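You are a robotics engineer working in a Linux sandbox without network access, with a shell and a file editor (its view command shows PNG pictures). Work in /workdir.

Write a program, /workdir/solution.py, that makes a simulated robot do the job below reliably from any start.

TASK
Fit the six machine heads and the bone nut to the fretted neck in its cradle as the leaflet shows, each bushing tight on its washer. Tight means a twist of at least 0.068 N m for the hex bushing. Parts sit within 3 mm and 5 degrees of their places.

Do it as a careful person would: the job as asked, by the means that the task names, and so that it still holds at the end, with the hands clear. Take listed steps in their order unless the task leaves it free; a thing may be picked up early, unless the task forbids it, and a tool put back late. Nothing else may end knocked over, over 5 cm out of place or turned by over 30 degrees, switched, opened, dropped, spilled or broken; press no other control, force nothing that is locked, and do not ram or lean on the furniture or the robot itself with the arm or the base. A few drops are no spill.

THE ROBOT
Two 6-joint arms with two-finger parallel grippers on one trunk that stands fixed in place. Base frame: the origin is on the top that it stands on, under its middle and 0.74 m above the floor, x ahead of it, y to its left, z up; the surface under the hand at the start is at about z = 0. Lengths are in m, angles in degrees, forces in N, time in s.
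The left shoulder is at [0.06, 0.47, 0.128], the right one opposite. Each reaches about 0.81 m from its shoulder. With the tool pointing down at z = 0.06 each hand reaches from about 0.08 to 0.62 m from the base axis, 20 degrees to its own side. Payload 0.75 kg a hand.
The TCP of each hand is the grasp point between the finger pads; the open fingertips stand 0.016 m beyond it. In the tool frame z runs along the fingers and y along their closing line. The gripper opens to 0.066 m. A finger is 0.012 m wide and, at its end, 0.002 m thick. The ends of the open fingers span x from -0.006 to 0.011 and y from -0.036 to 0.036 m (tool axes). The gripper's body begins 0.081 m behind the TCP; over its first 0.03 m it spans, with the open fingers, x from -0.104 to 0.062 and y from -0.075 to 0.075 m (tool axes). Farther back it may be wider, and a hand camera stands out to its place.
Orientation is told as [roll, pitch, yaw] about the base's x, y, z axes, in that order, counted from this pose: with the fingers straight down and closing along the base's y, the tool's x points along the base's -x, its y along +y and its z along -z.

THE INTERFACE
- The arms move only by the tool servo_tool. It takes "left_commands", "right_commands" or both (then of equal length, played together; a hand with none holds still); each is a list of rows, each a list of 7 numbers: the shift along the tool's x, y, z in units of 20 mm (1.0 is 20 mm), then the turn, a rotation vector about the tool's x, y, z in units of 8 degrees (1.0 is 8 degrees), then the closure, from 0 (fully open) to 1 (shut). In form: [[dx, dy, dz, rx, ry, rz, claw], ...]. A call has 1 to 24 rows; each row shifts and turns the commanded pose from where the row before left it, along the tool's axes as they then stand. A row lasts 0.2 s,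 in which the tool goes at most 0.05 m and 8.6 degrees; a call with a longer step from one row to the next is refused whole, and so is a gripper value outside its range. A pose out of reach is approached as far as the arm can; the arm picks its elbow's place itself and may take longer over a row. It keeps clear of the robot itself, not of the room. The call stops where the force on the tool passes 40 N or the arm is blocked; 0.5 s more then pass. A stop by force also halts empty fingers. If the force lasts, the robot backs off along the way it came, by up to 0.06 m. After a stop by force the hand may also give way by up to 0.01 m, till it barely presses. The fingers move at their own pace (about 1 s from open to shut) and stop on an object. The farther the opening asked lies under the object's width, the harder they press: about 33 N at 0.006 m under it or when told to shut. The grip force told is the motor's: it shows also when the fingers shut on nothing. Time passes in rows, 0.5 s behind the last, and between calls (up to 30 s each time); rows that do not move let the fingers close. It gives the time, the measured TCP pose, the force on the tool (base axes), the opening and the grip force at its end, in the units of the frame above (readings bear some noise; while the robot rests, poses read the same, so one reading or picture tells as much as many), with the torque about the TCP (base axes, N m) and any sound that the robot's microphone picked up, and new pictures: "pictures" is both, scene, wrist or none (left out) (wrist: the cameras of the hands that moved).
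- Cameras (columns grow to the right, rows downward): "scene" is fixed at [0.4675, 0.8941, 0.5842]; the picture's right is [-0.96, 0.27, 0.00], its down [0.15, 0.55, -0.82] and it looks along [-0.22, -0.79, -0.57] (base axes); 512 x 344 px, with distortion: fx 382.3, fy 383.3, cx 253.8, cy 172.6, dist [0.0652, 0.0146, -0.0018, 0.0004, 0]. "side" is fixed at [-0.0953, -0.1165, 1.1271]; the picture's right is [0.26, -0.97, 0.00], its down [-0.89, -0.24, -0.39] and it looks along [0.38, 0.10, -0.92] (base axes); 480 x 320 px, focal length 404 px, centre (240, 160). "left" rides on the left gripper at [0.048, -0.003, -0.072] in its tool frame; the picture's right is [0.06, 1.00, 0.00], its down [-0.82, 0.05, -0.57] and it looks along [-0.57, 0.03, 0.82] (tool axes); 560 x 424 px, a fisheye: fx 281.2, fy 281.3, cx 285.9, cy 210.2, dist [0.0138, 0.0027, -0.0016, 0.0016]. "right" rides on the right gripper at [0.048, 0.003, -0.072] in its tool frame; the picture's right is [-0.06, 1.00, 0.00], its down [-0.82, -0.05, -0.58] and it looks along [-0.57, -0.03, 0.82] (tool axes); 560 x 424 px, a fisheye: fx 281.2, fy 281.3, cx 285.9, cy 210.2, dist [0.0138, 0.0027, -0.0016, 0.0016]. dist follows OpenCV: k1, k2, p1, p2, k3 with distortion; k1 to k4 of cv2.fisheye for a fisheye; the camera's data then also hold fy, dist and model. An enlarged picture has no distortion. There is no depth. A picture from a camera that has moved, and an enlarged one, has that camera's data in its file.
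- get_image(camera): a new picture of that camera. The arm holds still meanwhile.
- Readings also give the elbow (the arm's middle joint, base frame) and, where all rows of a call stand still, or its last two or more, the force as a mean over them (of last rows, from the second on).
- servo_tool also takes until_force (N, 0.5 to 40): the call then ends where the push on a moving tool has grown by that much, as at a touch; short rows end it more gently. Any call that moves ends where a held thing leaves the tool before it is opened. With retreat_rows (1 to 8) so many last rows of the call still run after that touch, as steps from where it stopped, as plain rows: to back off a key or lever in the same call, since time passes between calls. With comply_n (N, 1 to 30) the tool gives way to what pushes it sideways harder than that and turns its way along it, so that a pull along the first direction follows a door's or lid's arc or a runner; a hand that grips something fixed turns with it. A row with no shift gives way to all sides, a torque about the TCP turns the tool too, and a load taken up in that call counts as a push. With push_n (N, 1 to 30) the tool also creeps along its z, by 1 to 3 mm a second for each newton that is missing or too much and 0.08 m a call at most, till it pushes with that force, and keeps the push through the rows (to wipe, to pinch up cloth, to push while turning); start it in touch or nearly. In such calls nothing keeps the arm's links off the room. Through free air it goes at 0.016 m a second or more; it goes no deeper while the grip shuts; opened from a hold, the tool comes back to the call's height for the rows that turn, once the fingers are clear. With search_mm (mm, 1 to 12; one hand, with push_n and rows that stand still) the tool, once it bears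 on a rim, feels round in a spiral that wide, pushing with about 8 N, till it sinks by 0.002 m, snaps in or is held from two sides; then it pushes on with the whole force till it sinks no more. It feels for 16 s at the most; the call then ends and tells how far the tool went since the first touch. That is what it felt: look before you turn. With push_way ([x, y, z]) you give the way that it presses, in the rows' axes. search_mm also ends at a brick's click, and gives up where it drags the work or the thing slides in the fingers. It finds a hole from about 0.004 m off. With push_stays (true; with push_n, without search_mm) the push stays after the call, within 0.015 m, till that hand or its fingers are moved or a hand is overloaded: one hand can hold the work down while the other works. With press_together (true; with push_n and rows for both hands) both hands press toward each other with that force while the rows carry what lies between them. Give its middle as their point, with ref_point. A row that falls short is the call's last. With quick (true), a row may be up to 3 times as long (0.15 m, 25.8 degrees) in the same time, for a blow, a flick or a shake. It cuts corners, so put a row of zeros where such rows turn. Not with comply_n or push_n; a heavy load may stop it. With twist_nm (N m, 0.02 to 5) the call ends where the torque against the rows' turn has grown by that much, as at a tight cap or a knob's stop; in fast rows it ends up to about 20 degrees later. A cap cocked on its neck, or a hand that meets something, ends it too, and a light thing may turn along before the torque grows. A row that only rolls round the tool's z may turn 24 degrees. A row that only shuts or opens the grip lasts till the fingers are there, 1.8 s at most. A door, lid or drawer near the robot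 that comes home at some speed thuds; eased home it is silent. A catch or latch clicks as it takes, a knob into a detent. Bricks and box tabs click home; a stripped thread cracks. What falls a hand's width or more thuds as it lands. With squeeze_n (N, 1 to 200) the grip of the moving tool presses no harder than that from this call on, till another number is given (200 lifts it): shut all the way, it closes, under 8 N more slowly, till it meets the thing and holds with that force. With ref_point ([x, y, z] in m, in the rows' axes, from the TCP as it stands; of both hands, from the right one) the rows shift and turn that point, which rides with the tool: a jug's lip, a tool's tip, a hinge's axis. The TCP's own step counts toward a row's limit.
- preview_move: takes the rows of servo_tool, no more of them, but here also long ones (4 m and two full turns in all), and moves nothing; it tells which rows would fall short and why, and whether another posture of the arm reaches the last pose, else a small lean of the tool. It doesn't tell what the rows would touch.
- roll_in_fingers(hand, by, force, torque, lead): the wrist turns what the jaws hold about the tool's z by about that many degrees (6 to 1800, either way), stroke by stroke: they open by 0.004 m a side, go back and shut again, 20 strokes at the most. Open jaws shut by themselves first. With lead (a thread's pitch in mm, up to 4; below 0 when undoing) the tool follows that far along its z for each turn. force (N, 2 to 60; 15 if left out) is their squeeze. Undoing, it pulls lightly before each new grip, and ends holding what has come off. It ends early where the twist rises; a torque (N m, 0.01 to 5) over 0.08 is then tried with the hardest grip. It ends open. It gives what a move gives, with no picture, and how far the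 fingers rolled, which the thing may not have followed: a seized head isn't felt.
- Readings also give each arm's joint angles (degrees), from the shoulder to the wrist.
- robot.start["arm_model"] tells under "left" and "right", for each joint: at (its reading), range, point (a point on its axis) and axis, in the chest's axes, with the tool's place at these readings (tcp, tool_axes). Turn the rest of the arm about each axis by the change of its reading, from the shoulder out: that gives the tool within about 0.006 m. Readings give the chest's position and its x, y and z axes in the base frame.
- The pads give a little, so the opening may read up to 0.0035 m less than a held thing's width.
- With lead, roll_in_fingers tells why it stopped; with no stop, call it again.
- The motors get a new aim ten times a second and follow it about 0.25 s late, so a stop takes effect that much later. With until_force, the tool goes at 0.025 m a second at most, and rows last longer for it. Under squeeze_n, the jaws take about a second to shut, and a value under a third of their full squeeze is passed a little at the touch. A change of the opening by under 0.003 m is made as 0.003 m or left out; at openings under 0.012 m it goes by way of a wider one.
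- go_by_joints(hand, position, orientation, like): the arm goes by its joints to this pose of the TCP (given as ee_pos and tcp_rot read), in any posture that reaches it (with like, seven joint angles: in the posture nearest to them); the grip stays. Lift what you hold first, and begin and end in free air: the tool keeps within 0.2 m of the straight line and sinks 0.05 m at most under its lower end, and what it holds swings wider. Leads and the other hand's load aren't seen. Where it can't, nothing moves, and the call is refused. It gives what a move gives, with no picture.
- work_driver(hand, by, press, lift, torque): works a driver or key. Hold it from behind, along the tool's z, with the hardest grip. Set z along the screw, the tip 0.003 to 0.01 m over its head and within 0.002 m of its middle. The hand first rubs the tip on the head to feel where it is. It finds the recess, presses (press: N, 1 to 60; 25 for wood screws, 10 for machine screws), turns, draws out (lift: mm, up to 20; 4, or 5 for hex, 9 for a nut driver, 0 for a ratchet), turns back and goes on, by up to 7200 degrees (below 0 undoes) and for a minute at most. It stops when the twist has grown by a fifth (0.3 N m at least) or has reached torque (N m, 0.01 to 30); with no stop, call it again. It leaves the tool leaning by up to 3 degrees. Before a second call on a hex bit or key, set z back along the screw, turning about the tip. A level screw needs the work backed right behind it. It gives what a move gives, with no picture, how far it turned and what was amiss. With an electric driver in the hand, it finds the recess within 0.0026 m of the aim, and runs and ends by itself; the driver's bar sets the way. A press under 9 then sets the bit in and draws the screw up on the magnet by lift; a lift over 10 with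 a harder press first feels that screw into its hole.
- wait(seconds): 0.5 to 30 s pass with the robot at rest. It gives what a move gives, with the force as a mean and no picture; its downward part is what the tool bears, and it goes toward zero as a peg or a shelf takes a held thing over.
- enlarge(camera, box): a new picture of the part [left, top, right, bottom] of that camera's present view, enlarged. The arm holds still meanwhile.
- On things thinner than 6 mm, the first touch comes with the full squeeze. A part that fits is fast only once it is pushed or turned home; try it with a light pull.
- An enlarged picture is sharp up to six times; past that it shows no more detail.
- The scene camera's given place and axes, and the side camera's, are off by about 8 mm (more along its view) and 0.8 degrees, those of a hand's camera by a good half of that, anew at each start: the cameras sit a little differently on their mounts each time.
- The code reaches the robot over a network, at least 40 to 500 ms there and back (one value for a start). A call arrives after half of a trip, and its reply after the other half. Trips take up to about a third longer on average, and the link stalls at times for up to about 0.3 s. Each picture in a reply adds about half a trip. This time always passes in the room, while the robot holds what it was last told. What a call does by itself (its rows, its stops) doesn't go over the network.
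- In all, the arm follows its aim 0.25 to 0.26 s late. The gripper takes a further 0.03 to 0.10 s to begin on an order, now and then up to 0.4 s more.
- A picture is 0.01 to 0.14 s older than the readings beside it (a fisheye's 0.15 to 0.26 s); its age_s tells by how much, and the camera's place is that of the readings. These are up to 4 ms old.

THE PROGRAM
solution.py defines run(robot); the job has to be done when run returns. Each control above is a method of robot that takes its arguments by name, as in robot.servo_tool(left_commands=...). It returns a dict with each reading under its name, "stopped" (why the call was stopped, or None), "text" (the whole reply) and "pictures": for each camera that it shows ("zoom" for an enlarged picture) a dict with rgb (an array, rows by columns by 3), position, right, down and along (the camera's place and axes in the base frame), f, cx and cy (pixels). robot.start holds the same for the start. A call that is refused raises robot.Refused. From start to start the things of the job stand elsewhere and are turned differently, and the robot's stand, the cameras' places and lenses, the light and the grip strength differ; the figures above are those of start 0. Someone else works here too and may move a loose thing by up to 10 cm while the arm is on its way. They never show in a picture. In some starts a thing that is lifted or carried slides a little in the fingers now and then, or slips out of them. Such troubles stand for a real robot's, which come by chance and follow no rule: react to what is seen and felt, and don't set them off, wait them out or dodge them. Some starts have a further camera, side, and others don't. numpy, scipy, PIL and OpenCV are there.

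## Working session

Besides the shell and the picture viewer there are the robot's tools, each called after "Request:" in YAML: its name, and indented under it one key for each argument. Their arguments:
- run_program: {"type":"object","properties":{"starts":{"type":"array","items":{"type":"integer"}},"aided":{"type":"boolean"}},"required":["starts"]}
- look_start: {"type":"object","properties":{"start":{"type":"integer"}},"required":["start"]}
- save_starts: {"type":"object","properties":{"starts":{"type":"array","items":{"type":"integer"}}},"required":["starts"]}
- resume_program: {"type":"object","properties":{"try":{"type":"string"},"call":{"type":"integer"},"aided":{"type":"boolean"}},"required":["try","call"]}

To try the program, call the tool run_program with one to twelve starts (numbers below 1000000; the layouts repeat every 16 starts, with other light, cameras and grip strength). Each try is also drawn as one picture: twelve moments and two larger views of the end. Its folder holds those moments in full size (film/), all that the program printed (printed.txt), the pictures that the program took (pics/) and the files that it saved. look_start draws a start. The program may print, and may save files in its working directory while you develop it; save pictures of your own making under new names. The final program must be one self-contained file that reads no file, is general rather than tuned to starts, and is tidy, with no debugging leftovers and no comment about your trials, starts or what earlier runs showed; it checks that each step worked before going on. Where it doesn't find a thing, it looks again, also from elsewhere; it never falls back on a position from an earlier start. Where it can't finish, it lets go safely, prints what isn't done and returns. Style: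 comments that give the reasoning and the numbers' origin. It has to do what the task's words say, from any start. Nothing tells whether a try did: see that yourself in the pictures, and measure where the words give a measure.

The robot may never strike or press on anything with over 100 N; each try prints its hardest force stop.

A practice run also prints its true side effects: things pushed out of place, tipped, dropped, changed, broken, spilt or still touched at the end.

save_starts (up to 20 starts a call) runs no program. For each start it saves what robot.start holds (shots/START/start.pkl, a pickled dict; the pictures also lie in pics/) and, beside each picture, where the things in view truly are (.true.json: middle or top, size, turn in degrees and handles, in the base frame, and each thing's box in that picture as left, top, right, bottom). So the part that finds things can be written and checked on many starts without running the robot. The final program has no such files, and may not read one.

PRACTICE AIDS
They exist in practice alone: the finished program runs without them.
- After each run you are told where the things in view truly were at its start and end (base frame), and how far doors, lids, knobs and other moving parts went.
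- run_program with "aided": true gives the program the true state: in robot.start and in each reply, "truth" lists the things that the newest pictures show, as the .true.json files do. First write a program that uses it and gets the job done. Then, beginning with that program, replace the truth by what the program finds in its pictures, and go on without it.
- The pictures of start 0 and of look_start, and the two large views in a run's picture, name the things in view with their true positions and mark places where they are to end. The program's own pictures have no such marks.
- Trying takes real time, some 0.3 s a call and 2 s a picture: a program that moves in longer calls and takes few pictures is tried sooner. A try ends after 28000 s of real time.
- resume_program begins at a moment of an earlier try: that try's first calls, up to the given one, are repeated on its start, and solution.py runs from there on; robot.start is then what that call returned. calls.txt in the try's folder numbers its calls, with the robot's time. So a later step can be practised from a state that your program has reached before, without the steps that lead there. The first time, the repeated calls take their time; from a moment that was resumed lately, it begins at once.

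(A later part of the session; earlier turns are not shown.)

```bash
cd /workdir && cat dev/g_bench.py dev/h_plan.py
```

```text
# ---------------------------------------------------------------- what stands where

class Part:
    def __init__(self, kind, frame):
        self.kind, self.frame, self.fitted = kind, frame, False
        self.setbacks = []  # the arms and grips with which it went badly

    def solids(self):
        return [solid.moved(self.frame) for solid in self.kind.shape.bodies()]


def cradle_solids():
    """Board, nest, middle rest and heel block, from the middle of the nest's top."""
    return [box(52, (-573, 87), (-27, -13)), box(39, (-66, 66), (-13, 0)), box(42, (-256, -228), (-13, 18)),
            box(46, (-542, -513), (-13, 18))]


def neck_solids():
    rows = [(neck_half_width(y), y) for y in (HEEL, -84)]
    return [Solid(ends_of(HEADSTOCK[2:], 0), ends_of(HEADSTOCK[2:], HEADSTOCK_TOP)), box(35, (-84, -60), (0, HEADSTOCK_TOP)),
            Solid(ends_of(rows, 0), ends_of(rows, FRETBOARD_TOP))]


# The neck is taken by its sides, where it balances.
NECK = Kind("neck", 1, Shape(neck_solids()) + neck_shape(), None, [(0, 0, 0)], (0, -260, 14), [
    Grip((0, y, 23), side * X, -Z, 11, 46.5, abs(y + 268) / 15) for y in (-268, -280, -250) for side in (-1, 1)])


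def strip_solids():
    return strip_shape().solids + [Solid(circle(radius, 0, peg + [x, 0, 0], 8), circle(radius, 22.5, peg + [x, 0, 0], 8))
                                   for peg in PEGS for x, radius in ((0, 4), (40, 4))]


def leaflet_solids():
    """The easel: its sheet leans back to a ridge, and its prop comes down 190 mm behind the sheet's foot."""
    return [Solid(*([[-4, y, 0], [145, y, 270], [192, y, 0]] for y in (-426, 2)))]


def column(radius, height, at):
    return Solid(circle(radius, 0, at, 12), circle(radius, height, at, 12))


# The robot's camera mast, and the two arms' feet with their turrets, of which it keeps 25 mm clear.
ROBOT_SOLIDS = [column(68, 900, (0, 0))] + [column(radius, height, (60, y)) for y in (-470, 470) for radius, height in ((105, 22), (88, 215))]


class Relief:
    """The height of the highest thing over each cell. A pose that is free here can be reached straight from above."""

    def __init__(self, solids, margin=2.0):
        self.heights = np.zeros(GRID.shape[:2])
        for solid in solids:
            corners = (np.vstack([solid.low, solid.high])[:, :2] - CORNER) / CELL
            low, high = np.maximum(corners.min(0) - 3, 0).astype(int), np.maximum(corners.max(0) + 4, 0).astype(int)
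            patch = np.s_[low[1]:high[1], low[0]:high[0]]
            sideways, up = solid.normals[:, :2], solid.normals[:, 2]
            room = solid.limits + margin * np.linalg.norm(sideways, axis=1) - GRID[patch] @ sideways.T
            level = room / np.where(np.abs(up) < 1e-6, 1e-6, up)
            top = np.minimum(level[..., up > -1e-6].min(-1), max(solid.low[:, 2].max(), solid.high[:, 2].max()))
            inside = top > level[..., up <= -1e-6].max(-1, initial=-1)
            self.heights[patch] = np.maximum(self.heights[patch], np.where(inside, top, 0))

    def under(self, points):
        cells = np.clip(np.rint((points[..., :2] - CORNER) / CELL).astype(int), 0, np.array(GRID.shape[1::-1]) - 1)
        return self.heights[cells[..., 1], cells[..., 0]]

    def room(self, points):
        return np.min(points[..., 2] - self.under(points))


class Bench:
    """The poses of the large things, and the small parts that have been found."""

    SHAPES = {"nest": nest_shape(), "neck": neck_shape() + fretboard_shape(-102, -330), "strip": strip_shape(),
              "leaflet": leaflet_shape(), "wall": Shape().draw([[0, 0, 0], [0, 330, 0]])}
    SOLIDS = {"nest": cradle_solids(), "neck": neck_solids(), "strip": strip_solids(), "leaflet": leaflet_solids(),
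              "wall": [box(150, (-900, 900), (0, 900)).moved(pose([147, 0, 0]))]}

    def __init__(self):
        self.frames, self.parts = {}, []

    def solids(self, without=()):
        large = [solid.moved(frame) for name, frame in self.frames.items() if name not in without for solid in self.SOLIDS[name]]
        return large + [solid for part in self.parts if part not in without for solid in part.solids()]

    def screens(self, point, radius, without=()):
        """What may hide the ball about a point; it is shrunk a little, since things touch."""
        return [solid.shrunk(0.8) for solid in self.solids(without) if solid.clearance(point) < radius + 40]

    def loose(self, kind):
        return [part for part in self.parts if part.kind is kind and not part.fitted]

    def lacks(self, kind):
        return kind.count - sum(part.kind is kind for part in self.parts)

    def find_large(self, views, screens, names):
        """Finds large things by their colours and then by their edges, and tells whether all were found."""
        overview, found = Overview(views), 0
        for name in names:
            if name == "leaflet":
                score, frame = overview.paper_corner(Relief(self.solids(), margin=6))
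            else:
                score, frame = overview.match(PAINTS[name], range(-20, 21, 4) if name == "nest" else range(0, 360, 4))
            # The leaflet's print blurs its corner and has lines like its left edge, so the outermost good fit is taken.
            shifts = [Y * y for y in range(-24, 130, 12)] if name == "leaflet" else [Z * NEST_TOP * (name == "nest")]
            fits = [fit(views, self.SHAPES[name], shifted(frame, shift), (8, 8, 1, 0.3, 0.3, 4), screens, reach=10) for shift in shifts]
            edges = max(fits, key=lambda one: one.share + one.frame[1, 3] / 1500)
            note("large", name, score, edges.share, edges.frame[:3, 3], heading(edges.frame[:3, 0]), sorted({(round(f.frame[1, 3]), round(float(f.share), 2)) for f in fits}))
            if score > 0.35 and edges.share > 0.75:
                self.frames[name], found = edges.frame, found + 1
        return found == len(names)

    def find_wall(self, views, screens):
        """The wall stands behind the easel's prop; where its foot doesn't show, it is taken to touch the prop."""
        nearest = apply(self.frames["leaflet"], [[192, 0, 0], [192, -424, 0]])[:, 0].max()
        fits = [fit(views, self.SHAPES["wall"], pose([nearest + x, 150, 0]), (15, 0.1, 0.1, 0.1, 0.1, 1.5), screens, reach=8)
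                for x in range(0, 80, 12)]
        self.frames["wall"] = next((f.frame for f in fits if f.share > 0.5), pose([nearest, 0, 0]))

    def find_parts(self, arm, view, kinds, near):
        """Takes a close look at each spot of the picture that no known thing explains."""
        eye = view.frame[:3, 3]
        for colour, point in spots(view, Relief(self.solids([*self.parts, "leaflet", "wall"]), margin=0), near):
            wanted = [kind for kind in kinds if kind.colour == colour and self.lacks(kind)]
            if not wanted or any(solid.hides(point[None], eye, grow=3)[0] for solid in self.solids()):
                continue
            close = arm.look(point, max(kind.radius for kind in wanted) + 10)
            screens = arm.screens() + self.screens(point, 20)
            for kind, mark in [(kind, mark) for kind in wanted for mark in kind.marks]:
                found = identify(close, kind, mark, point, screens)
                note("spot", colour, point, kind.name, found.share, found.count, found.frame[:3, 3], found.frame[2, 2], view=close, items=[(kind.shape, found.frame)])
                twice = any(np.linalg.norm(part.frame[:2, 3] - found.frame[:2, 3]) < 9 for part in self.parts)
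                if found.share > (0.76 if kind is HEAD else 0.85) and not twice:  # a plain shape fits other things more easily
                    self.parts.insert(0, Part(kind, found.frame))  # a part that has fallen may lie in the others' way, so it goes first
                    break


# ---------------------------------------------------------------- choosing grips and ways

HOVER = 25.0  # the hand stops this far over its goal to look
DROP = 4.0  # a part may be let go this far over the table
DETOUR = 2.5  # the cost of putting a part down to take it anew; a pose at the end of a joint's range costs 2
PARKED = {"left": pose((330, 470, 230), tool_axes(0)), "right": pose((330, -470, 230), tool_axes(0))}


class Planner:
    """Rates poses of the hands among the things of the bench, leaving out those that are being handled."""

    def __init__(self, bench, arms, without=()):
        self.arms = arms
        solids = ROBOT_SOLIDS + bench.solids(without)
        self.tight, self.wide = Relief(solids, 2.0), Relief(solids, 7.0)

    def cost(self, arm, tool, opening, hover=HOVER):
        """0 for an easy pose, more near the joints' ends and near things, infinite for one that cannot be had."""
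        if tool[2, 2] > -0.55 or abs(tool[2, 1]) > 0.36:  # leaning by over 56 degrees, or by 21 toward a finger
            return np.inf
        joints = arm.joints_for(tool)
        spare = np.minimum(joints - LOWEST, HIGHEST - joints)
        points = apply(tool, hand_points(round(opening)))
        if spare.min() < 0 or self.tight.room(points) < 0.8 or not arm.reaches(shifted(tool, Z * hover)):
            return np.inf
        strain = 2 * np.sum(np.maximum(1 - spare / [10, 10, 30, 50, 25, 25], 0))
        return strain + (self.wide.room(points) < 0.8) + 4 * abs(tool[2, 1]) + 0.5 * (arm.side == "right")

    def costs(self, kind, frame, wanted=None):
        """The cost of each arm with each grip on a part in this pose; where wanted is given, only of those finite in it."""
        costs = np.zeros((2, len(kind.grips))) if wanted is None else np.where(np.isfinite(wanted), 0, np.inf)
        for arm, k in np.argwhere(costs == 0):
            costs[arm, k] = self.cost(self.arms[arm], frame @ kind.grips[k].hold, kind.grips[k].gape) + kind.grips[k].cost / 2
        return costs

    def free_places(self):
        """Bare places with room to put a part down and take it anew: the roomiest for either arm, and one between them."""
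        room = cv2.distanceTransform((self.tight.heights == 0).astype(np.uint8), cv2.DIST_L2, 3) * CELL
        places = []
        for middle in ((330, 330), (250, 200), (170, -100)):
            score = np.minimum(room, 75) - 0.2 * np.linalg.norm(GRID - middle, axis=2)
            places.append(on_table(GRID[np.unravel_index(np.argmax(score), score.shape)], 0))
        return places

    def stops(self, kind):
        return [pose(place, turn(Z, yaw)) @ rest for place in self.free_places() for rest in kind.rests for yaw in range(0, 360, 30)]

    def rest(self, arm, kind, grip):
        """A pose on the table in which the arm can let go of a part."""
        cost, stop = min(((self.cost(arm, shifted(stop @ grip.hold, Z * DROP), grip.gape), stop) for stop in self.stops(kind)), key=lambda pair: pair[0])
        if not np.isfinite(cost):
            raise Failed("there is no place to put a %s down" % kind.name)
        return stop

    def move(self, part, goals):
        """The arm and the grip for a part's next move, and a free place on its way unless it can go straight to a goal; or None."""
        kind, lowest = part.kind, apply(part.frame, part.kind.hull)[:, 2].min()
        here = self.costs(kind, shifted(part.frame, -Z * lowest * (lowest < 4)))  # what is seen that near the table lies on it
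        for arm, tried in part.setbacks:
            here[self.arms.index(arm)] += [DETOUR * (gap(grip.hold, tried.hold)[1] < 25) for grip in kind.grips]
        unfit = np.array([[0 if grip in kind.fitting else np.inf for grip in kind.grips]] * 2)
        totals, stops = [here + np.min([self.costs(kind, goal, here + unfit) for goal in goals], axis=0)], [None]
        if totals[0].min() > 4:
            stops += self.stops(kind)
            down = np.array([self.costs(kind, shifted(stop, Z * DROP)) for stop in stops[1:]])
            up = np.array([self.costs(kind, stop, wanted) for stop, wanted in zip(stops[1:], down)])
            onward = np.min([self.costs(kind, goal, unfit) for goal in goals], axis=0)  # for a part in each arm and grip
            for _ in range(3):  # a part that has fallen over may need that many stops
                by_stop = down + DETOUR + (up + onward).min((1, 2), keepdims=True)
                onward = np.minimum(onward, by_stop.min(0))
            totals += list(here + by_stop)
        if not np.isfinite(np.min(totals)):
            return None
        stop, arm, grip = np.unravel_index(np.argmin(totals), np.shape(totals))
        note("plan", kind.name, part.frame[:3, 3], "cost", np.min(totals), "via" if stop else "direct", self.arms[arm].side, "grip", grip)
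        return self.arms[arm], kind.grips[grip], stops[stop]

    def way(self, arm, goal, points):
        """Poses that take the hand, given by its points, up, across over all things, and down to the goal."""
        def raised(tool, level):
            return arm.drawn_in(shifted(tool, Z * max(0, level - apply(tool, points)[:, 2].min())))

        def free(tools, relief):
            joints = [arm.angles(tool) for tool in tools]
            path = np.vstack([np.linspace(a, b, 2 + int(np.abs(a - b).max() / 1.5)) for a, b in zip(joints, joints[1:])])
            return all(relief.room(apply(arm.forward(q), points)) > 10 for q in path)

        if gap(arm.tool, goal)[0] < 60 and free([arm.tool, goal], self.wide):
            return [goal]
        middle = arm.shoulder * [1, 0.5, 0] + [270, 0, 0]
        for relief, level in itertools.product((self.wide, self.tight), (55, 75, 95, 130, 180)):
            first, last = raised(arm.tool, level), raised(shifted(goal, Z * 10), level)
            via = pose(middle + Z * (level + 60), tool_axes(0))
            # Beside the mast the hand has to step out toward the open table before it can turn.
            out, back = (arm.drawn_in(shifted(end, 50 * (unit(end[:3, 3]) + unit(middle - end[:3, 3])) * [1, 1, 0])) for end in (first, last))
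            for detour in ([], [via], [out, back], [out, via, back]):
                if free([first, *detour, last], relief):
                    return [first, first, *detour, last, goal]  # a row's pause keeps the lagging arm from cutting the corner
        raise Mishap("there is no free way for the %s hand" % arm.side)
```

```bash
cd /workdir && cat dev/i_hands.py
```

```text
# ---------------------------------------------------------------- looking, taking and putting

# Where the left hand stands to see the table, as x, y, yaw and lean; the later ones look behind what hid something.
LOOKOUTS = [(400, 120, 0, -5), (180, 60, -30, -10), (230, 330, -20, -10), (400, 400, 0, -10), (540, 380, 0, -5),
            (440, 160, -70, 0), (520, 250, -20, 5), (300, 520, 20, -10), (250, 150, -90, -10), (330, 250, 30, -10), (500, 520, 0, 0),
            (170, 260, -110, -10), (290, 420, 145, 0)]
# The looks at the nest that tell an arm's errors: distance, yaw from the way that the arm points, lean, angle off the fingers.
NEST_LOOKS = [(200, 0, 0, 15), (200, 0, 25, 30), (200, -70, 0, 15), (200, -90, 25, 30), (330, 0, 0, 50), (200, 55, 25, 30),
              (200, 120, 0, 15), (200, 0, -30, 28)]


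class Hands:
    def __init__(self, robot):
        self.robot, self.bench = robot, Bench()
        self.left, self.right = self.arms = [Arm(robot, side) for side in ("left", "right")]
        self.left.other, self.right.other = self.right, self.left
        self.held = self.holder = self.origin = None  # the part in a hand, that hand's arm, and where the part lay
        self.grip = self.hold = None  # how it was taken, and the tool's pose in its frame
        self.last_seen, self.sought = None, True  # where a part was last lost from sight, and whether it was sought since
        self.rounds = 0  # of the lookouts

    def planner(self, *without):
        return Planner(self.bench, self.arms, (self.held, *without))

    def travel(self, arm, goal, opening=None, without=(), alone=True):
        """Takes a hand, with what it holds, over everything to a pose; the other arm first gets out of the way."""
        if alone and gap(arm.other.tool, PARKED[arm.other.side])[0] > 30:
            self.travel(arm.other, PARKED[arm.other.side], alone=False)
        points = hand_points(round(max(arm.opening, opening or 0)))
        if self.holder is arm:
            points = np.vstack([points, apply(inverse(self.hold), self.held.kind.hull)])
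        way = self.planner(*without).way(arm, goal, points)
        if opening is not None:
            arm.claw = 1 - min(opening, OPEN) / OPEN
        self.check(arm, arm.follow(way, rest=1))

    def holds(self, arm):
        """Whether a part is between the fingers; those that miss a washer shut on its peg, of 11 mm at most."""
        return arm.opening > (11.5 if self.held.kind is WASHER else 1.5)

    def check(self, arm, stop=None):
        if self.holder is arm:
            self.held.frame = arm.tool @ inverse(self.hold)
            if not self.holds(arm):
                raise Mishap("the %s slipped from the fingers" % self.held.kind.name)
        if stop:
            raise Mishap("a move was stopped: %s" % stop)

    def free_looks(self, arm, tools):
        relief = self.planner().wide
        return [tool for tool in tools if arm.reaches(tool) and relief.room(apply(tool, hand_points(OPEN))) > 30]

    def look_across(self, point, yaws):
        """Takes the left camera to where it sees a point from 45 degrees above, toward the first heading that it can."""
        tools = self.free_looks(self.left, [self.left.viewpoint(point, 170, yaw, 25, 20) for yaw in yaws])
        if not tools:
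            raise Mishap("the left hand finds no place to look from")
        self.travel(self.left, tools[0], OPEN)
        return self.left

    def lookouts(self, near=None):
        """Takes the left hand from lookout to lookout, and gives all pictures so far with what screens them."""
        views, screens, arm = [], [], self.left
        swing = (0, 25, -25)[self.rounds % 3]  # each round sees things a little differently, past the fingers
        tools = [pose((x, y, 230), tool_axes(yaw + swing, lean)) for x, y, yaw, lean in LOOKOUTS]
        if near is not None:
            close = [arm.viewpoint(near * [1, 1, 0], 270, heading(near - arm.shoulder) + yaw + swing, 5, 25) for yaw in (0, 75, -75)]
            tools = close + sorted(tools, key=lambda tool: np.linalg.norm(tool[:2, 3] - near[:2]))
        for tool in self.free_looks(arm, tools):
            self.travel(arm, tool, OPEN)
            views.append(arm.look())
            screens.append(arm.screens())
            note("lookout", view=views[-1])
            yield views, screens
        self.rounds += 1

    def find_large(self, names, least, near=None):
        for views, screens in self.lookouts(near):
            if len(views) >= least and self.bench.find_large(views, screens, names):
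                return views, screens
        raise Failed("not in sight: " + " or ".join(names))

    def find_parts(self, kinds, near=None):
        for views, _ in self.lookouts(near):
            self.bench.find_parts(self.left, views[-1], kinds, near)
            if not any(map(self.bench.lacks, kinds)):
                return

    def find_washers(self):
        """Finds the strip anew, and looks which of its pegs carry a washer; both its ways round look much the same."""
        bench = self.bench
        bench.parts = [part for part in bench.parts if part.kind is not WASHER or part.fitted]
        self.find_large(["strip"], 3, bench.frames["strip"][:3, 3])
        middle = bench.frames["strip"][:3, 3]
        self.travel(self.left, self.left.viewpoint(middle, 240, heading(middle - self.left.shoulder), 10, 25))
        frames = [bench.frames["strip"] @ pose(peg * [side, 1, 1]) for side in (1, -1) for peg in PEGS]
        fits = [self.see(self.left, WASHER.shape, frame, RESTING, frame[:3, 3], 14, hunt=4) for frame in frames]
        fits = sorted(fits, key=lambda found: -found.share)[:bench.lacks(WASHER)]
        bench.parts += [Part(WASHER, found.frame) for found in fits if found.share > 0.76]

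    def calibrate(self):
        for arm in self.arms:
            find_eye(arm)
        # Till the arm's errors are known its pictures disagree, so each is searched by itself.
        if not any(self.bench.find_large(views[-1:], screens[-1:], ["nest"]) for views, screens in self.lookouts()):
            raise Failed("the nest is not in sight")
        sightings, frames, shape = [], self.bench.frames, Bench.SHAPES["nest"]
        for arm in self.arms:
            for distance, yaw, lean, off in NEST_LOOKS:
                middle = frames["nest"][:3, 3]
                bearing = heading(middle - arm.shoulder)
                tool = arm.viewpoint(middle, distance, bearing + yaw, lean, off)
                # A look that is out of reach is swung about the nest, toward the shoulder.
                swung = [pose(middle, turn(turn(Z, bearing) @ Y, -angle)) @ pose(-middle) @ tool for angle in (0, 10, 20, 30)]
                for tool in self.free_looks(arm, swung)[:1]:
                    self.travel(arm, tool)
                    view, screens = arm.look(middle, 80), [arm.screens()]
                    found = fit([view], shape, frames["nest"], (10, 10, 10, 4, 4, 4), screens, hunt=30, reach=4)
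                    found = fit([view], shape, found.frame, (10, 10, 10, 3, 3, 3), screens)
                    note("nest", arm.side, found.share, found.frame[:3, 3] - middle, gap(found.frame, frames["nest"])[1], view=view, items=[(shape, found.frame)])
                    if found.share > 0.72:
                        sightings.append((arm, arm.joints, inverse(view.frame) @ found.frame))
                        frames["nest"] = find_offsets(self.arms, sightings)
            note("offsets", arm.offsets)
            if sum(sighting[0] is arm for sighting in sightings) < 3:
                raise Failed("the %s camera does not show the nest" % arm.side)

    def see(self, arm, shape, guess, slack, point, radius, without=(), hunt=8.0, others=()):
        """Fits a shape to an enlarged picture of the ball about a point; the fingers and other things screen it."""
        view, screens = arm.look(point, radius), arm.screens() + self.bench.screens(point, radius, without)
        found = best_fit(view, shape, guess, slack, screens, hunt, others)
        note("see", found.share, found.count, "moved", apply(found.frame, apply(inverse(guess), point)) - point, np.degrees(turn_vector(found.frame[:3, :3] @ guess[:3, :3].T)), view=view, items=[(shape, found.frame)], screens=screens)
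        return found

    def see_part(self, arm, part, slack, hunt, others=()):
        """Sets a part's pose from a close look, and tells whether it was seen about where it was thought to be."""
        middle = part.kind.hull.min(0) / 2 + part.kind.hull.max(0) / 2
        radius = np.linalg.norm(part.kind.hull - middle, axis=1).max() + hunt / 2 + 1
        found = self.see(arm, part.kind.shape, part.frame, slack, apply(part.frame, middle), radius, [part], hunt, others)
        if found.share > 0.68:
            part.frame = found.frame
        return found.share > 0.68

    def swung(self, axis, angles):
        """The poses of the held part, had it swung either way about an axis of the tool through the pads."""
        spot = apply(inverse(self.hold), self.grip.spot)
        return [self.holder.tool @ pose(spot, turn(axis, sign * angle)) @ pose(-spot) @ inverse(self.hold)
                for angle in angles for sign in (-1, 1)]

    def see_held(self, arm):
        """Sets how the part lies in the fingers, and tells whether it showed; it may have slid, swung or rolled there."""
        others = self.swung(Y, (15, 35, 60)) + self.swung(Z, (25, 45)) + [self.held.frame @ pose(rotation=turn(Z, 30))]
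        seen = self.see_part(arm, self.held, (2, 2, 2, 6, 6, 6), 5, others)
        self.hold = inverse(self.held.frame) @ arm.tool
        note("in hand", seen, (self.hold @ inverse(self.grip.hold))[:3, 3], np.degrees(turn_vector(self.grip.hold[:3, :3].T @ self.hold[:3, :3])))
        return seen

    def descend(self, arm, tool, point, wide=0.6, high=0.6, over=0.0):
        """Lowers the hand to a pose, with a point of it (in the tool's frame) that close to its place, or over mm short of it.

        The last mm are gone in steps that each mend the side error, so that the shoulder need not turn back.
        """
        goal = apply(tool, point)
        start = min(7.0, (apply(arm.tool, point) - goal)[2] - 3)
        self.check(arm, arm.follow([between(arm.tool, arm.over(tool, point, start), part) for part in (0.4, 0.8, 1)], step=12))
        trail = []
        for height in np.arange(start - 2.5, over + 0.5, -2.5):
            trail.append(apply(arm.tool, point) - goal)
            self.check(arm, arm.settle(point, goal + Z * height, wide, 1.0, tries=1))
        trail.append(apply(arm.tool, point) - goal)
        self.check(arm, arm.settle(point, goal, wide, high, over))
        note("descend", *[t.round(1) for t in trail], "->", apply(arm.tool, point) - goal, gap(arm.tool, tool)[1])

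    def sink(self, arm, point, goal, depth):
        """Lowers a point of the hand past a rim to its goal depth mm under that, and tells how far under the rim it got.

        Till it is past the rim only the shoulder moves, which keeps the aim best.
        """
        lead, height, trail = 0.0, (apply(arm.tool, point) - goal)[2], []
        for _ in range(14):
            if height < 0.8 or lead > STALL:
                break
            step, before = min(3.0, height + 0.5), height
            self.check(arm, arm.nudge(arm.steer(point, goal + Z * (height - step), np.inf if height > depth - 1.5 else 1.0)[0]))
            height = (apply(arm.tool, point) - goal)[2]
            lead = max(0.0, lead + step - before + height) * (height < depth + 1.2 or before - height < 0.7)
            trail.append(np.r_[apply(arm.tool, point) - goal, lead].round(1))
        note("sink", depth, *trail)
        return depth - height

    def rise(self, arm, height=HOVER):
        self.check(arm, arm.follow([shifted(arm.tool, Z * height * part) for part in (0.15, 0.4, 0.7, 1)]))

    def close_on(self, arm, part, grip):
        point = apply(inverse(grip.hold), grip.spot)
        self.descend(arm, part.frame @ grip.hold, point)
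        if np.linalg.norm(apply(arm.tool, point) - apply(part.frame, grip.spot)) > 4:
            raise Mishap("the fingers do not get to the %s" % part.kind.name)
        for claw in (arm.claw, 1.0) if grip.bite < 0 else ():  # the fingertips come down on what it lies on, and shut along that
            arm.claw = claw
            self.check(arm, arm.push(4))
        self.held, self.holder, self.origin, self.grip, self.hold = part, arm, part.frame, grip, inverse(part.frame) @ arm.tool
        self.hold = self.hold @ pose(Y * apply(inverse(self.hold), grip.spot)[1])  # the closing fingers centre it
        arm.set_opening(0)
        note("gripped", arm.opening, arm.reply[arm.side + "_gripper_force"])
        if not self.holds(arm):
            self.release(arm)
            raise Mishap("the fingers missed the %s" % part.kind.name)

    def take(self, arm, part, grip):
        part.setbacks.append((arm, grip))  # so that another grip is preferred if this ends in a mishap
        self.travel(arm, arm.over(part.frame @ grip.hold, apply(inverse(grip.hold), grip.spot), HOVER), grip.gape, [part])
        before = part.frame
        if not self.see_part(arm, part, RESTING, 8):
            self.lose(part)
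            raise Mishap("a %s is no longer where it was" % part.kind.name)
        if gap(before, part.frame)[0] > 7 or gap(before, part.frame)[1] > 12:
            part.setbacks.clear()
            raise Mishap("a %s has been moved" % part.kind.name)
        self.close_on(arm, part, grip)
        part.setbacks.pop()
        self.rise(arm)
        self.see_held(arm)

    def release(self, arm):
        self.held = self.holder = None
        arm.set_opening(self.grip.gape)
        self.rise(arm)

    def lose(self, part):
        self.bench.parts = [other for other in self.bench.parts if other is not part]
        self.last_seen, self.sought = part.frame[:3, 3], False

    def set_down(self, stop):
        """Puts the held part down in a resting pose; if it has swung in the fingers, it tips back by itself."""
        arm, part, tool = self.holder, self.held, stop @ self.grip.hold
        lowest = min(apply(tool @ inverse(self.hold), part.kind.hull)[:, 2].min(), apply(tool, hand_points(0))[:, 2].min())
        tool = shifted(tool, Z * (apply(stop, part.kind.hull)[:, 2].min() + 0.5 - lowest))
        point = apply(inverse(self.hold), self.grip.spot)
        self.travel(arm, arm.over(tool, point, HOVER))
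        self.descend(arm, tool, point, 2, 0.8)
        self.release(arm)
        part.frame = shifted(stop, (part.frame[:3, 3] - stop[:3, 3]) * [1, 1, 0])

    def put_aside(self):
        """Frees the hand: a small part goes to a bare place on the table, the neck back to where it lay."""
        self.held.setbacks.append((self.holder, self.grip))
        self.set_down(self.origin if self.held.kind is NECK else self.planner().rest(self.holder, self.held.kind, self.grip))

    def recover(self):
        """After a mishap: gets the hands off the work, and forgets the place of a part that has fallen."""
        for arm in self.arms:
            if arm.tool[2, 3] < 110:
                arm.follow([shifted(arm.tool, Z * height) for height in (4, 10, 18, 25)])
        if self.held and not self.holds(self.holder):
            note("LOST", self.held.kind.name, self.held.frame[:3, 3], view=self.holder.look())
            self.lose(self.held)
            self.held = self.holder = None

    def fitness(self, goals):
        """The cost of putting the held part on each goal as it now lies in the fingers; the last 2 mm it may slide."""
        spot, planner = apply(inverse(self.hold), self.grip.spot), self.planner()
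        sound = self.grip in self.held.kind.fitting and abs(spot[0] - PAD) < 4.5 and spot[2] < TIP + 0.7
        return [planner.cost(self.holder, shifted(goal @ self.hold, Z * 2), self.grip.gape, 10) if sound else np.inf for goal in goals]

    def bring(self, part, goals):
        """Takes a part in a grip that suits one of the goals, if need be after putting it down elsewhere."""
        for _ in range(5):
            stop = None
            if not self.held:
                move = self.planner(part).move(part, goals)
                if move is None:
                    self.bench.parts.sort(key=lambda other: other is part)  # it may come free when the others are gone
                    break
                arm, grip, stop = move
                self.take(arm, part, grip)
            costs = self.fitness(goals)
            if min(costs) < (np.inf if stop is None else 3):
                return goals[np.argmin(costs)]
            self.put_aside() if stop is None else self.set_down(stop)
        raise Mishap("no grip on a %s suits its place" % part.kind.name)
```

```bash
cd /workdir && cat dev/j_job.py
```

```text
# ---------------------------------------------------------------- the job

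POCKET_DEPTH = 5.0
NECK_SEAT = pose(Z * (11 - POCKET_DEPTH))  # the headstock lies on the 11 mm housings
POST_TOP = 29.0  # over the neck's back, as are the following heights
WASHER_TOP = HEADSTOCK_TOP + 1.5
POST_RINGS = [circle(radius, height) for radius, height in ((3, 16), (3, 21.9), (2.25, 24), (3, 26), (3, 27.6), (2, POST_TOP))]
POST_TOPS = sum((Shape().stack(POST_RINGS, drawn=[5]).moved(pose(post)) for post in POSTS), Shape())
KNOB = Shape().stack(POST_RINGS[2:], drawn=[2, 3])  # the end of a post, which shows above a bushing
HEADSTOCK_MIDDLE = (0, -10, HEADSTOCK_TOP)
STANDING, HANGING = (3, 3, 3, 0.7, 0.7, 0.7), (3, 3, 5, 0.7, 0.7, 0.7)  # how far the guess of a large thing's pose may be off
FINGERTIPS = np.array([PAD, 0, TIP])
SCREWING = np.array([2.0, 0, TIP])  # near the wrist's axis, yet so far onto the pads that they span a flat of the hex


def is_tight(twists):
    """The torque reads with a spread of 0.03 N m, so the mean of three readings has to reach twice the 0.068 N m asked."""
    return len(twists) >= 3 and np.mean(twists[-3:]) > 0.14


class Job(Hands):
    def survey(self):
        self.bench = Bench()
        self.calibrate()
        self.bench.find_wall(*self.find_large(["neck", "strip", "leaflet"], 5))
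        self.bench.parts += [Part(WASHER, self.bench.frames["strip"] @ pose(peg)) for peg in PEGS]
        self.find_parts([HEAD, BUSHING, NUT])

    def loose(self, kind):
        """A part of this kind that is still to be fitted."""
        if self.held:
            return self.held
        if self.bench.lacks(kind) and not (self.sought and self.bench.loose(kind)):
            if kind is WASHER:
                self.find_washers()
            if self.bench.lacks(kind):
                self.find_parts([kind], self.last_seen)
            self.sought = True
        if not self.bench.loose(kind):
            raise Mishap("a %s is not in sight" % kind.name)
        return self.bench.loose(kind)[0]

    def see_large(self, arm, name, spot=(0, 0, 0), radius=70, slack=STANDING, shape=None, without=(), others=()):
        frame = self.bench.frames[name]
        found = self.see(arm, shape or Bench.SHAPES[name], frame, slack, apply(frame, spot), radius, [name, *without], others=others)
        if found.share < 0.65:
            raise Mishap("the %s is not where it was" % name)
        return found.frame

    def see_nest(self, arm, spot=None):
        return self.see_large(arm, "nest")

    def see_neck(self, arm, spot, shape=Bench.SHAPES["neck"] + POST_TOPS, slack=STANDING):
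        """The pose of the neck on the heads, whose posts stand within 0.3 mm of the middle of its holes."""
        return self.see_large(arm, "neck", spot, 60, slack, shape, [part for part in self.bench.parts if part.kind is HEAD])

    def put(self, part, work, seats, foot, depth, wide, enough, across=(0, 0, 0)):
        """Lowers a part into the seat on the work that suits the arms best, and gives the arm and that seat.

        The part's foot meets a rim depth mm before it is home; it has to come within wide mm of its line, and enough mm
        past the rim. The hand lands up to 1 mm off by chance, so a part that stays on the rim is lifted and tried again.
        A slot is too narrow for that: a pressing hand drifts outward, so it lands short and is drawn across the slot.
        """
        frame, see_work = self.bench.frames[work], self.see_nest if work == "nest" else self.see_neck
        goal = self.bring(part, [frame @ seat for seat in seats])
        arm, seat, outward = self.holder, inverse(frame) @ goal, frame[:3, :3] @ across
        outward *= np.sign(outward @ (goal[:3, 3] - arm.shoulder))
        for _ in range(5):
            self.travel(arm, arm.over(goal @ self.hold, apply(inverse(self.hold), foot), depth + 16))
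            goal = see_work(arm, seat[:3, 3]) @ seat
            if not self.see_held(arm) and part.kind is not WASHER:  # a washer's thin edges are easily lost among the posts
                raise Mishap("the %s does not show in the fingers" % part.kind.name)
            if not np.isfinite(self.fitness([shifted(goal, Z * 1.5)])[0]):
                raise Mishap("a %s has shifted in the fingers" % part.kind.name)
            tool, point = shifted(goal, -0.9 * outward) @ self.hold, apply(inverse(self.hold), foot)
            if gap(arm.tool, tool)[1] > 12:
                continue  # the arm's errors change with its posture, so after a large turn it has to look again
            self.descend(arm, arm.over(tool, point, depth), point, wide, 1.3, 2.7)
            sunk = self.sink(arm, point, apply(tool, point), depth)
            if sunk <= enough and outward.any():
                self.check(arm, arm.push(6, 4 * outward))
                sunk = depth - (apply(arm.tool, point) - apply(tool, point))[2]
                note("drawn", sunk, apply(arm.tool, point) - apply(goal, foot), arm.force)
            if sunk > enough:
                self.see_held(arm)  # the hand also sinks where the rim tips the part over in the fingers
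                off = inverse(goal) @ part.frame
                miss = apply(off, foot) - foot
                note("sunk", sunk, miss, np.degrees(np.arccos(off[2, 2])))
                if off[2, 2] > np.cos(np.radians(10)) and np.linalg.norm(miss[:2]) < 2.5 and miss[2] < depth - enough + 1:
                    self.release(arm)
                    return arm, seat
            self.rise(arm, 22 + max(sunk, 0))
        raise Mishap("a %s does not go into its place" % part.kind.name)

    def press(self, spot, force, drag=(0, 0, 0)):
        """Presses on a spot of the neck with shut fingers."""
        planner = self.planner()
        tools = [self.bench.frames["neck"] @ pose(spot, tool_axes(yaw, lean)) @ pose(-FINGERTIPS)
                 for yaw in (0, 90, 180, 270) for lean in (0, 15, 30)]
        arm, tool = min(itertools.product(self.arms, tools), key=lambda way: planner.cost(way[0], shifted(way[1], Z * 5), 0) + way[1][2, 2])
        self.travel(arm, arm.over(tool, FINGERTIPS, HOVER), 30)
        tool = self.see_neck(arm, spot, Bench.SHAPES["neck"], HANGING) @ inverse(self.bench.frames["neck"]) @ tool
        arm.set_opening(0)
        self.descend(arm, shifted(tool, Z * 3), FINGERTIPS, 0.7, 1.2)
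        self.check(arm, arm.push(force, drag))
        note("pressed", apply(arm.tool, FINGERTIPS) - apply(tool, FINGERTIPS), arm.force)
        self.rise(arm)

    def fit_head(self, post):
        part, seat = self.loose(HEAD), pose(post - Z * POCKET_DEPTH, turn(Z, 0 if post[0] > 0 else 180))
        arm, _ = self.put(part, "nest", [seat], (0, 0, 0), POCKET_DEPTH, 0.4, 2.5)
        goal = self.see_nest(arm) @ seat
        seen = self.see_part(arm, part, (2, 2, 2, 5, 5, 5), 4)
        off = inverse(goal) @ part.frame
        note("SEATED head", off[:3, 3], np.degrees(turn_vector(off[:3, :3])))
        # From above, a head's height reads up to 3 mm too great; on the rim it would be 5 mm more.
        if not seen or np.linalg.norm(off[:2, 3]) > 2.5 or off[2, 3] > 4.2 or gap(off, pose())[1] > 7:
            raise Mishap("a machine head does not sit in its pocket")
        part.frame, part.fitted = self.bench.frames["nest"] @ seat, True

    def take_neck(self):
        """The right hand takes the neck by its middle, while the left camera looks at the headstock and the nest."""
        frames, watcher, arm = self.bench.frames, self.left, self.right
        planner, goal, before = self.planner("neck"), frames["nest"] @ NECK_SEAT, frames["neck"]
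        grip = NECK.grips[np.argmin(np.minimum(planner.costs(NECK, before), 50)[1] + planner.costs(NECK, goal)[1])]
        self.travel(watcher, watcher.viewpoint(apply(goal, [0, 0, 30]), 230, -75, 15, 15), OPEN)
        self.travel(arm, shifted(before @ grip.hold, Z * 40), grip.gape + 4, alone=False)
        try:
            frames["neck"] = self.see_large(watcher, "neck", HEADSTOCK_MIDDLE, 95, others=[goal, shifted(before, -Z * before[2, 3])])
        except Mishap:
            self.find_large(["neck"], 3, before[:3, 3])
            raise
        if gap(before, frames["neck"])[0] > 10 or gap(before, frames["neck"])[1] > 3:
            raise Mishap("the neck has been moved")
        if np.linalg.norm((before - goal)[:2, 3]) > 70:  # else it covers the nest
            frames["nest"] = self.see_nest(watcher)
        self.close_on(arm, Part(NECK, self.see_large(arm, "neck", grip.spot, 50, (3, 3, 3, 0.5, 0.5, 1))), grip)

    def watch_neck(self):
        """Sets the hold on the neck from the left camera, and tells how far its holes are off the posts, its angle and its height."""
        frames = self.bench.frames
        frames["neck"] = self.held.frame
        frames["neck"] = self.held.frame = self.see_large(self.left, "neck", HEADSTOCK_MIDDLE, 95, (6, 6, 10, 2, 2, 2), others=self.swung(Y, (3, 6, 10)))
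        self.hold = inverse(frames["neck"]) @ self.right.tool
        off = inverse(frames["nest"] @ NECK_SEAT) @ frames["neck"]
        note("neck off", off[:3, 3], np.degrees(turn_vector(off[:3, :3])), self.right.force)
        return np.linalg.norm((apply(off, POSTS) - POSTS)[:, :2], axis=1).max(), gap(off, pose())[1], off[2, 3]

    def lower_neck(self):
        """The posts are 2 mm thinner than the holes all round, and their tips 1 mm more."""
        arm, start, goal = self.right, self.held.frame, self.bench.frames["nest"] @ NECK_SEAT

        def move(frame, height, wide=np.inf):
            self.check(arm, arm.follow([shifted(frame, Z * height) @ self.hold], step=12))
            seen = self.watch_neck()
            if seen[0] > wide:
                self.check(arm, arm.settle(inverse(self.hold)[:3, 3], apply(goal, Z * height), 0.6, 3, tries=3))
                seen = self.watch_neck()
            return seen

        for frame, height in ((start, 25), (start, (goal - start)[2, 3] + 50), (goal, 50), (goal, 42)):
            move(frame, height)
        for tries in range(8):
            miss, angle, _ = move(goal, 35 + 3 * (tries % 2), 1.3)
            if miss < 1.3 + 0.1 * tries and angle < 1 + 0.1 * tries:
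                break
        else:
            raise Mishap("the neck's holes do not come over the posts")
        for height in (28, 20, 13, 7, 1, -2, -5):
            if move(goal, height, 1.1 if height > 5 else np.inf)[2] < 1.5:
                break
        self.release(arm)

    def seat_neck(self):
        """The holes are only 0.3 mm wider than the heads' collars, so the neck may hang on them till it is pressed and drawn home."""
        frames, drag = self.bench.frames, np.zeros(3)
        for force in (10, 12, 14, 16):
            self.press((0, 20, HEADSTOCK_TOP), force, drag)
            lying, frames["neck"] = frames["neck"], frames["nest"] @ NECK_SEAT
            arm = self.look_across(apply(frames["neck"], Z * HEADSTOCK_TOP), (-60, -90, -30))
            neck = self.see_large(arm, "neck", Z * HEADSTOCK_TOP, 65, HANGING, others=[lying])
            off = inverse(self.see_neck(arm, Z * HEADSTOCK_TOP, POST_TOPS, HANGING)) @ neck
            note("SEATED neck", off[:3, 3], np.degrees(turn_vector(off[:3, :3])), "from nest", (inverse(frames["neck"]) @ neck)[:3, 3])
            if off[2, 3] < 1.7:
                return
            drag, frames["neck"] = -frames["neck"][:3, :2] @ unit(off[:2, 3]) * 4, neck
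        raise Mishap("the neck does not lie on the heads")

    def fit_neck(self):
        if not self.held:
            self.take_neck()
        self.lower_neck()
        self.seat_neck()

    def see_on_post(self, arm, part, post, heights, play):
        """Sets the pose of a part that sits on a post at about one of the heights over the neck's back, and gives the picture."""
        for yaws in ((), (-60, -30), (-120, -90)):
            if yaws:
                arm = self.look_across(apply(self.bench.frames["neck"], post + Z * HEADSTOCK_TOP), yaws)
            neck = self.see_neck(arm, post + Z * HEADSTOCK_TOP)
            view = arm.look(apply(neck, post + Z * (np.mean(heights) + 1)), 14)
            screens = arm.screens() + POST_TOPS.moved(neck).solids + [neck_solids()[0].moved(neck)] * (part.kind is BUSHING)
            found = max((fit([view], part.kind.shape, neck @ pose(post + Z * height, turn(Z, yaw)), (play, play, 1, 2, 2, 15), [screens])
                         for height in heights for yaw in ((0, 20, 40) if part.kind is BUSHING else (0,))), key=lambda one: one.share)
            off = inverse(neck) @ found.frame
            note("ON POST", part.kind.name, found.share, off[:3, 3] - post, np.degrees(turn_vector(off[:3, :3])), view=view, items=[(part.kind.shape, found.frame)], screens=screens)
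            if found.share > 0.66:
                part.frame = found.frame
                return view, neck
        self.lose(part)
        raise Mishap("a %s does not show on its post" % part.kind.name)

    def gauge_bushing(self, arm, part, post):
        """Sets the pose of a bushing on its post, and gives the height of its hex over the washer.

        Its size in the picture tells that only to 2 mm; where the line of sight to it meets the post tells it to 0.3 mm.
        """
        view, neck = self.see_on_post(arm, part, post, np.arange(WASHER_TOP, 29, 2), 0.3)
        knob = fit([view], KNOB, neck @ pose(post), (2, 2, 0.3, 0.3, 0.3, 0.3), hunt=2, reach=1).frame
        eye, top = apply(inverse(knob), [view.frame[:3, 3], apply(part.frame, Z * 4.5)])
        sight = top - eye
        place = eye - sight * (eye[:2] @ sight[:2]) / (sight[:2] @ sight[:2]) - Z * 4.5
        part.frame = pose(apply(knob, place), part.frame[:3, :3])
        note("GAUGE", place)
        return place[2] - WASHER_TOP

    def put_over_post(self, part, post, height, foot, step):
        """Threads a part onto a post, down to a height at which the fingers still clear the headstock, and lets it slide on."""
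        seats = [pose(post + Z * height, turn(Z, yaw)) for yaw in range(0, 360, step)]
        return self.put(part, "neck", seats, np.array([0, 0, foot]), POST_TOP - height - foot, 0.4, 4.0)[0]

    def fit_washer(self, post):
        part = self.loose(WASHER)
        self.see_on_post(self.put_over_post(part, post, HEADSTOCK_TOP + 4.5, 0, 30), part, post, [HEADSTOCK_TOP], 1.0)
        part.fitted = True

    def run_down(self, arm, part, height):
        """Screws a bushing on in strokes of the wrist, and tells whether it came tight."""
        seat, flats = part.frame[:3, 3] - Z * height, heading(part.frame[:3, 0])
        for stroke in range(int(height * 360 / 300) + 3):  # the pitch is 1 mm, and a stroke 300 degrees
            back = wrap(heading(arm.tool[:3, 0]) - flats, 60)
            self.check(arm, arm.roll(back - 60 * np.floor((arm.joints[5] + back - LOWEST[5]) / 60)))
            tips = seat + Z * max(1.6, height - 0.7)
            if stroke:
                self.check(arm, arm.settle(SCREWING, tips, 0.8, 0.6, tries=5))
            else:
                self.descend(arm, shifted(arm.tool, tips - apply(arm.tool, SCREWING)), SCREWING, 0.8, 0.6)
            arm.set_opening(0)
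            if arm.sides[1] < 0:  # a shoulder that went up last would creep on, off the hex
                self.check(arm, arm.nudge([0, 0.01, 0]))
            before, twists, at = arm.joints[5], [], apply(arm.tool, SCREWING) - tips
            stop = arm.roll(HIGHEST[5] - before, twist_nm=0.06)
            note("stroke", arm.joints[5] - before, arm.opening, arm.twist(), arm.force, at, apply(arm.tool, SCREWING) - tips)
            while stop and "torque" in stop and len(twists) < 14 and arm.joints[5] < HIGHEST[5] and not is_tight(twists):
                self.check(arm, arm.roll(3))
                twists.append(arm.twist())
            if twists: note("  twists", np.array(twists), arm.opening)
            height, flats, gripped = height - (arm.joints[5] - before) / 360, heading(arm.tool[:3, 0]), 8 < arm.opening < 10.2
            arm.set_opening(22)
            if is_tight(twists) or not gripped:
                break
        self.rise(arm, 14)
        return gripped and is_tight(twists)

    def fit_bushing(self, post):
        part, arm, tight, neck = self.loose(BUSHING), self.left, False, self.bench.frames["neck"]
        if self.held or np.linalg.norm((part.frame[:3, 3] - apply(neck, post))[:2]) > 5:
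            self.put_over_post(part, post, 27, -8.45, 15)
        axes = neck[:3, :3] @ tool_axes(heading(apply(neck, post) - arm.shoulder))
        hover = pose(apply(neck, post + Z * (POST_TOP + TIP + 9)), axes)
        for _ in range(5):
            self.travel(arm, hover, 22, [part])
            height = self.gauge_bushing(arm, part, post)
            if tight and height < 0.7:
                part.fitted = True
                return
            if gap(arm.tool, hover)[0] > 20:
                self.travel(arm, hover, 22, [part])
            tight = self.run_down(arm, part, height)
        raise Mishap("a bushing does not come tight")

    def fit_nut(self):
        part = self.loose(NUT)
        _, seat = self.put(part, "neck", [pose(SLOT, turn(Z, yaw)) for yaw in (0, 180)], (0, 0, 0), FRETBOARD_TOP - SLOT[2], 0.5, 1.5, Y)
        self.press(SLOT + Z * 10, 10)
        arm = self.look_across(apply(self.bench.frames["neck"], SLOT), (-90, -70, -50))
        part.frame = goal = self.see_neck(arm, SLOT) @ seat
        seen = self.see_part(arm, part, (2, 0.3, 2, 2, 3, 1), 4, [shifted(goal, Z * 4)])  # the slot leaves it 0.3 mm of play
        off = inverse(goal) @ part.frame
        note("SEATED nut", off[:3, 3], np.degrees(turn_vector(off[:3, :3])))
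        if not seen or gap(off, pose())[0] > 2.5 or gap(off, pose())[1] > 4.5:
            raise Mishap("the nut does not sit in its slot")
        part.fitted = True

    def steps(self):
        """The leaflet's steps in its order, each with a name."""
        def six(name, step):
            return [("%s %d" % (name, k + 1), functools.partial(step, post)) for k, post in enumerate(POSTS)]
        return [("finding the parts", self.survey), *six("machine head", self.fit_head), ("neck", self.fit_neck),
                *six("washer", self.fit_washer), *six("bushing", self.fit_bushing), ("nut", self.fit_nut)]

    def attempt(self, step):
        """Does a step, trying again after a mishap; a part that has failed twice in the same grip is taken anew."""
        in_hand = 0
        for _ in range(10):
            try:
                if in_hand > 1 and self.held.kind is not NECK:
                    self.put_aside()
                    in_hand = 0
                return step()
            except Mishap as mishap:
                note("MISHAP", mishap)
                reason = mishap
                self.recover()
                in_hand = in_hand + 1 if self.held else 0
        raise Failed(reason)

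    def leave(self):
        """Puts down what is held, and takes the hands clear of the work."""
        if self.held:
            self.put_aside()
        for arm in self.arms:
            self.travel(arm, PARKED[arm.side], OPEN, alone=False)
```

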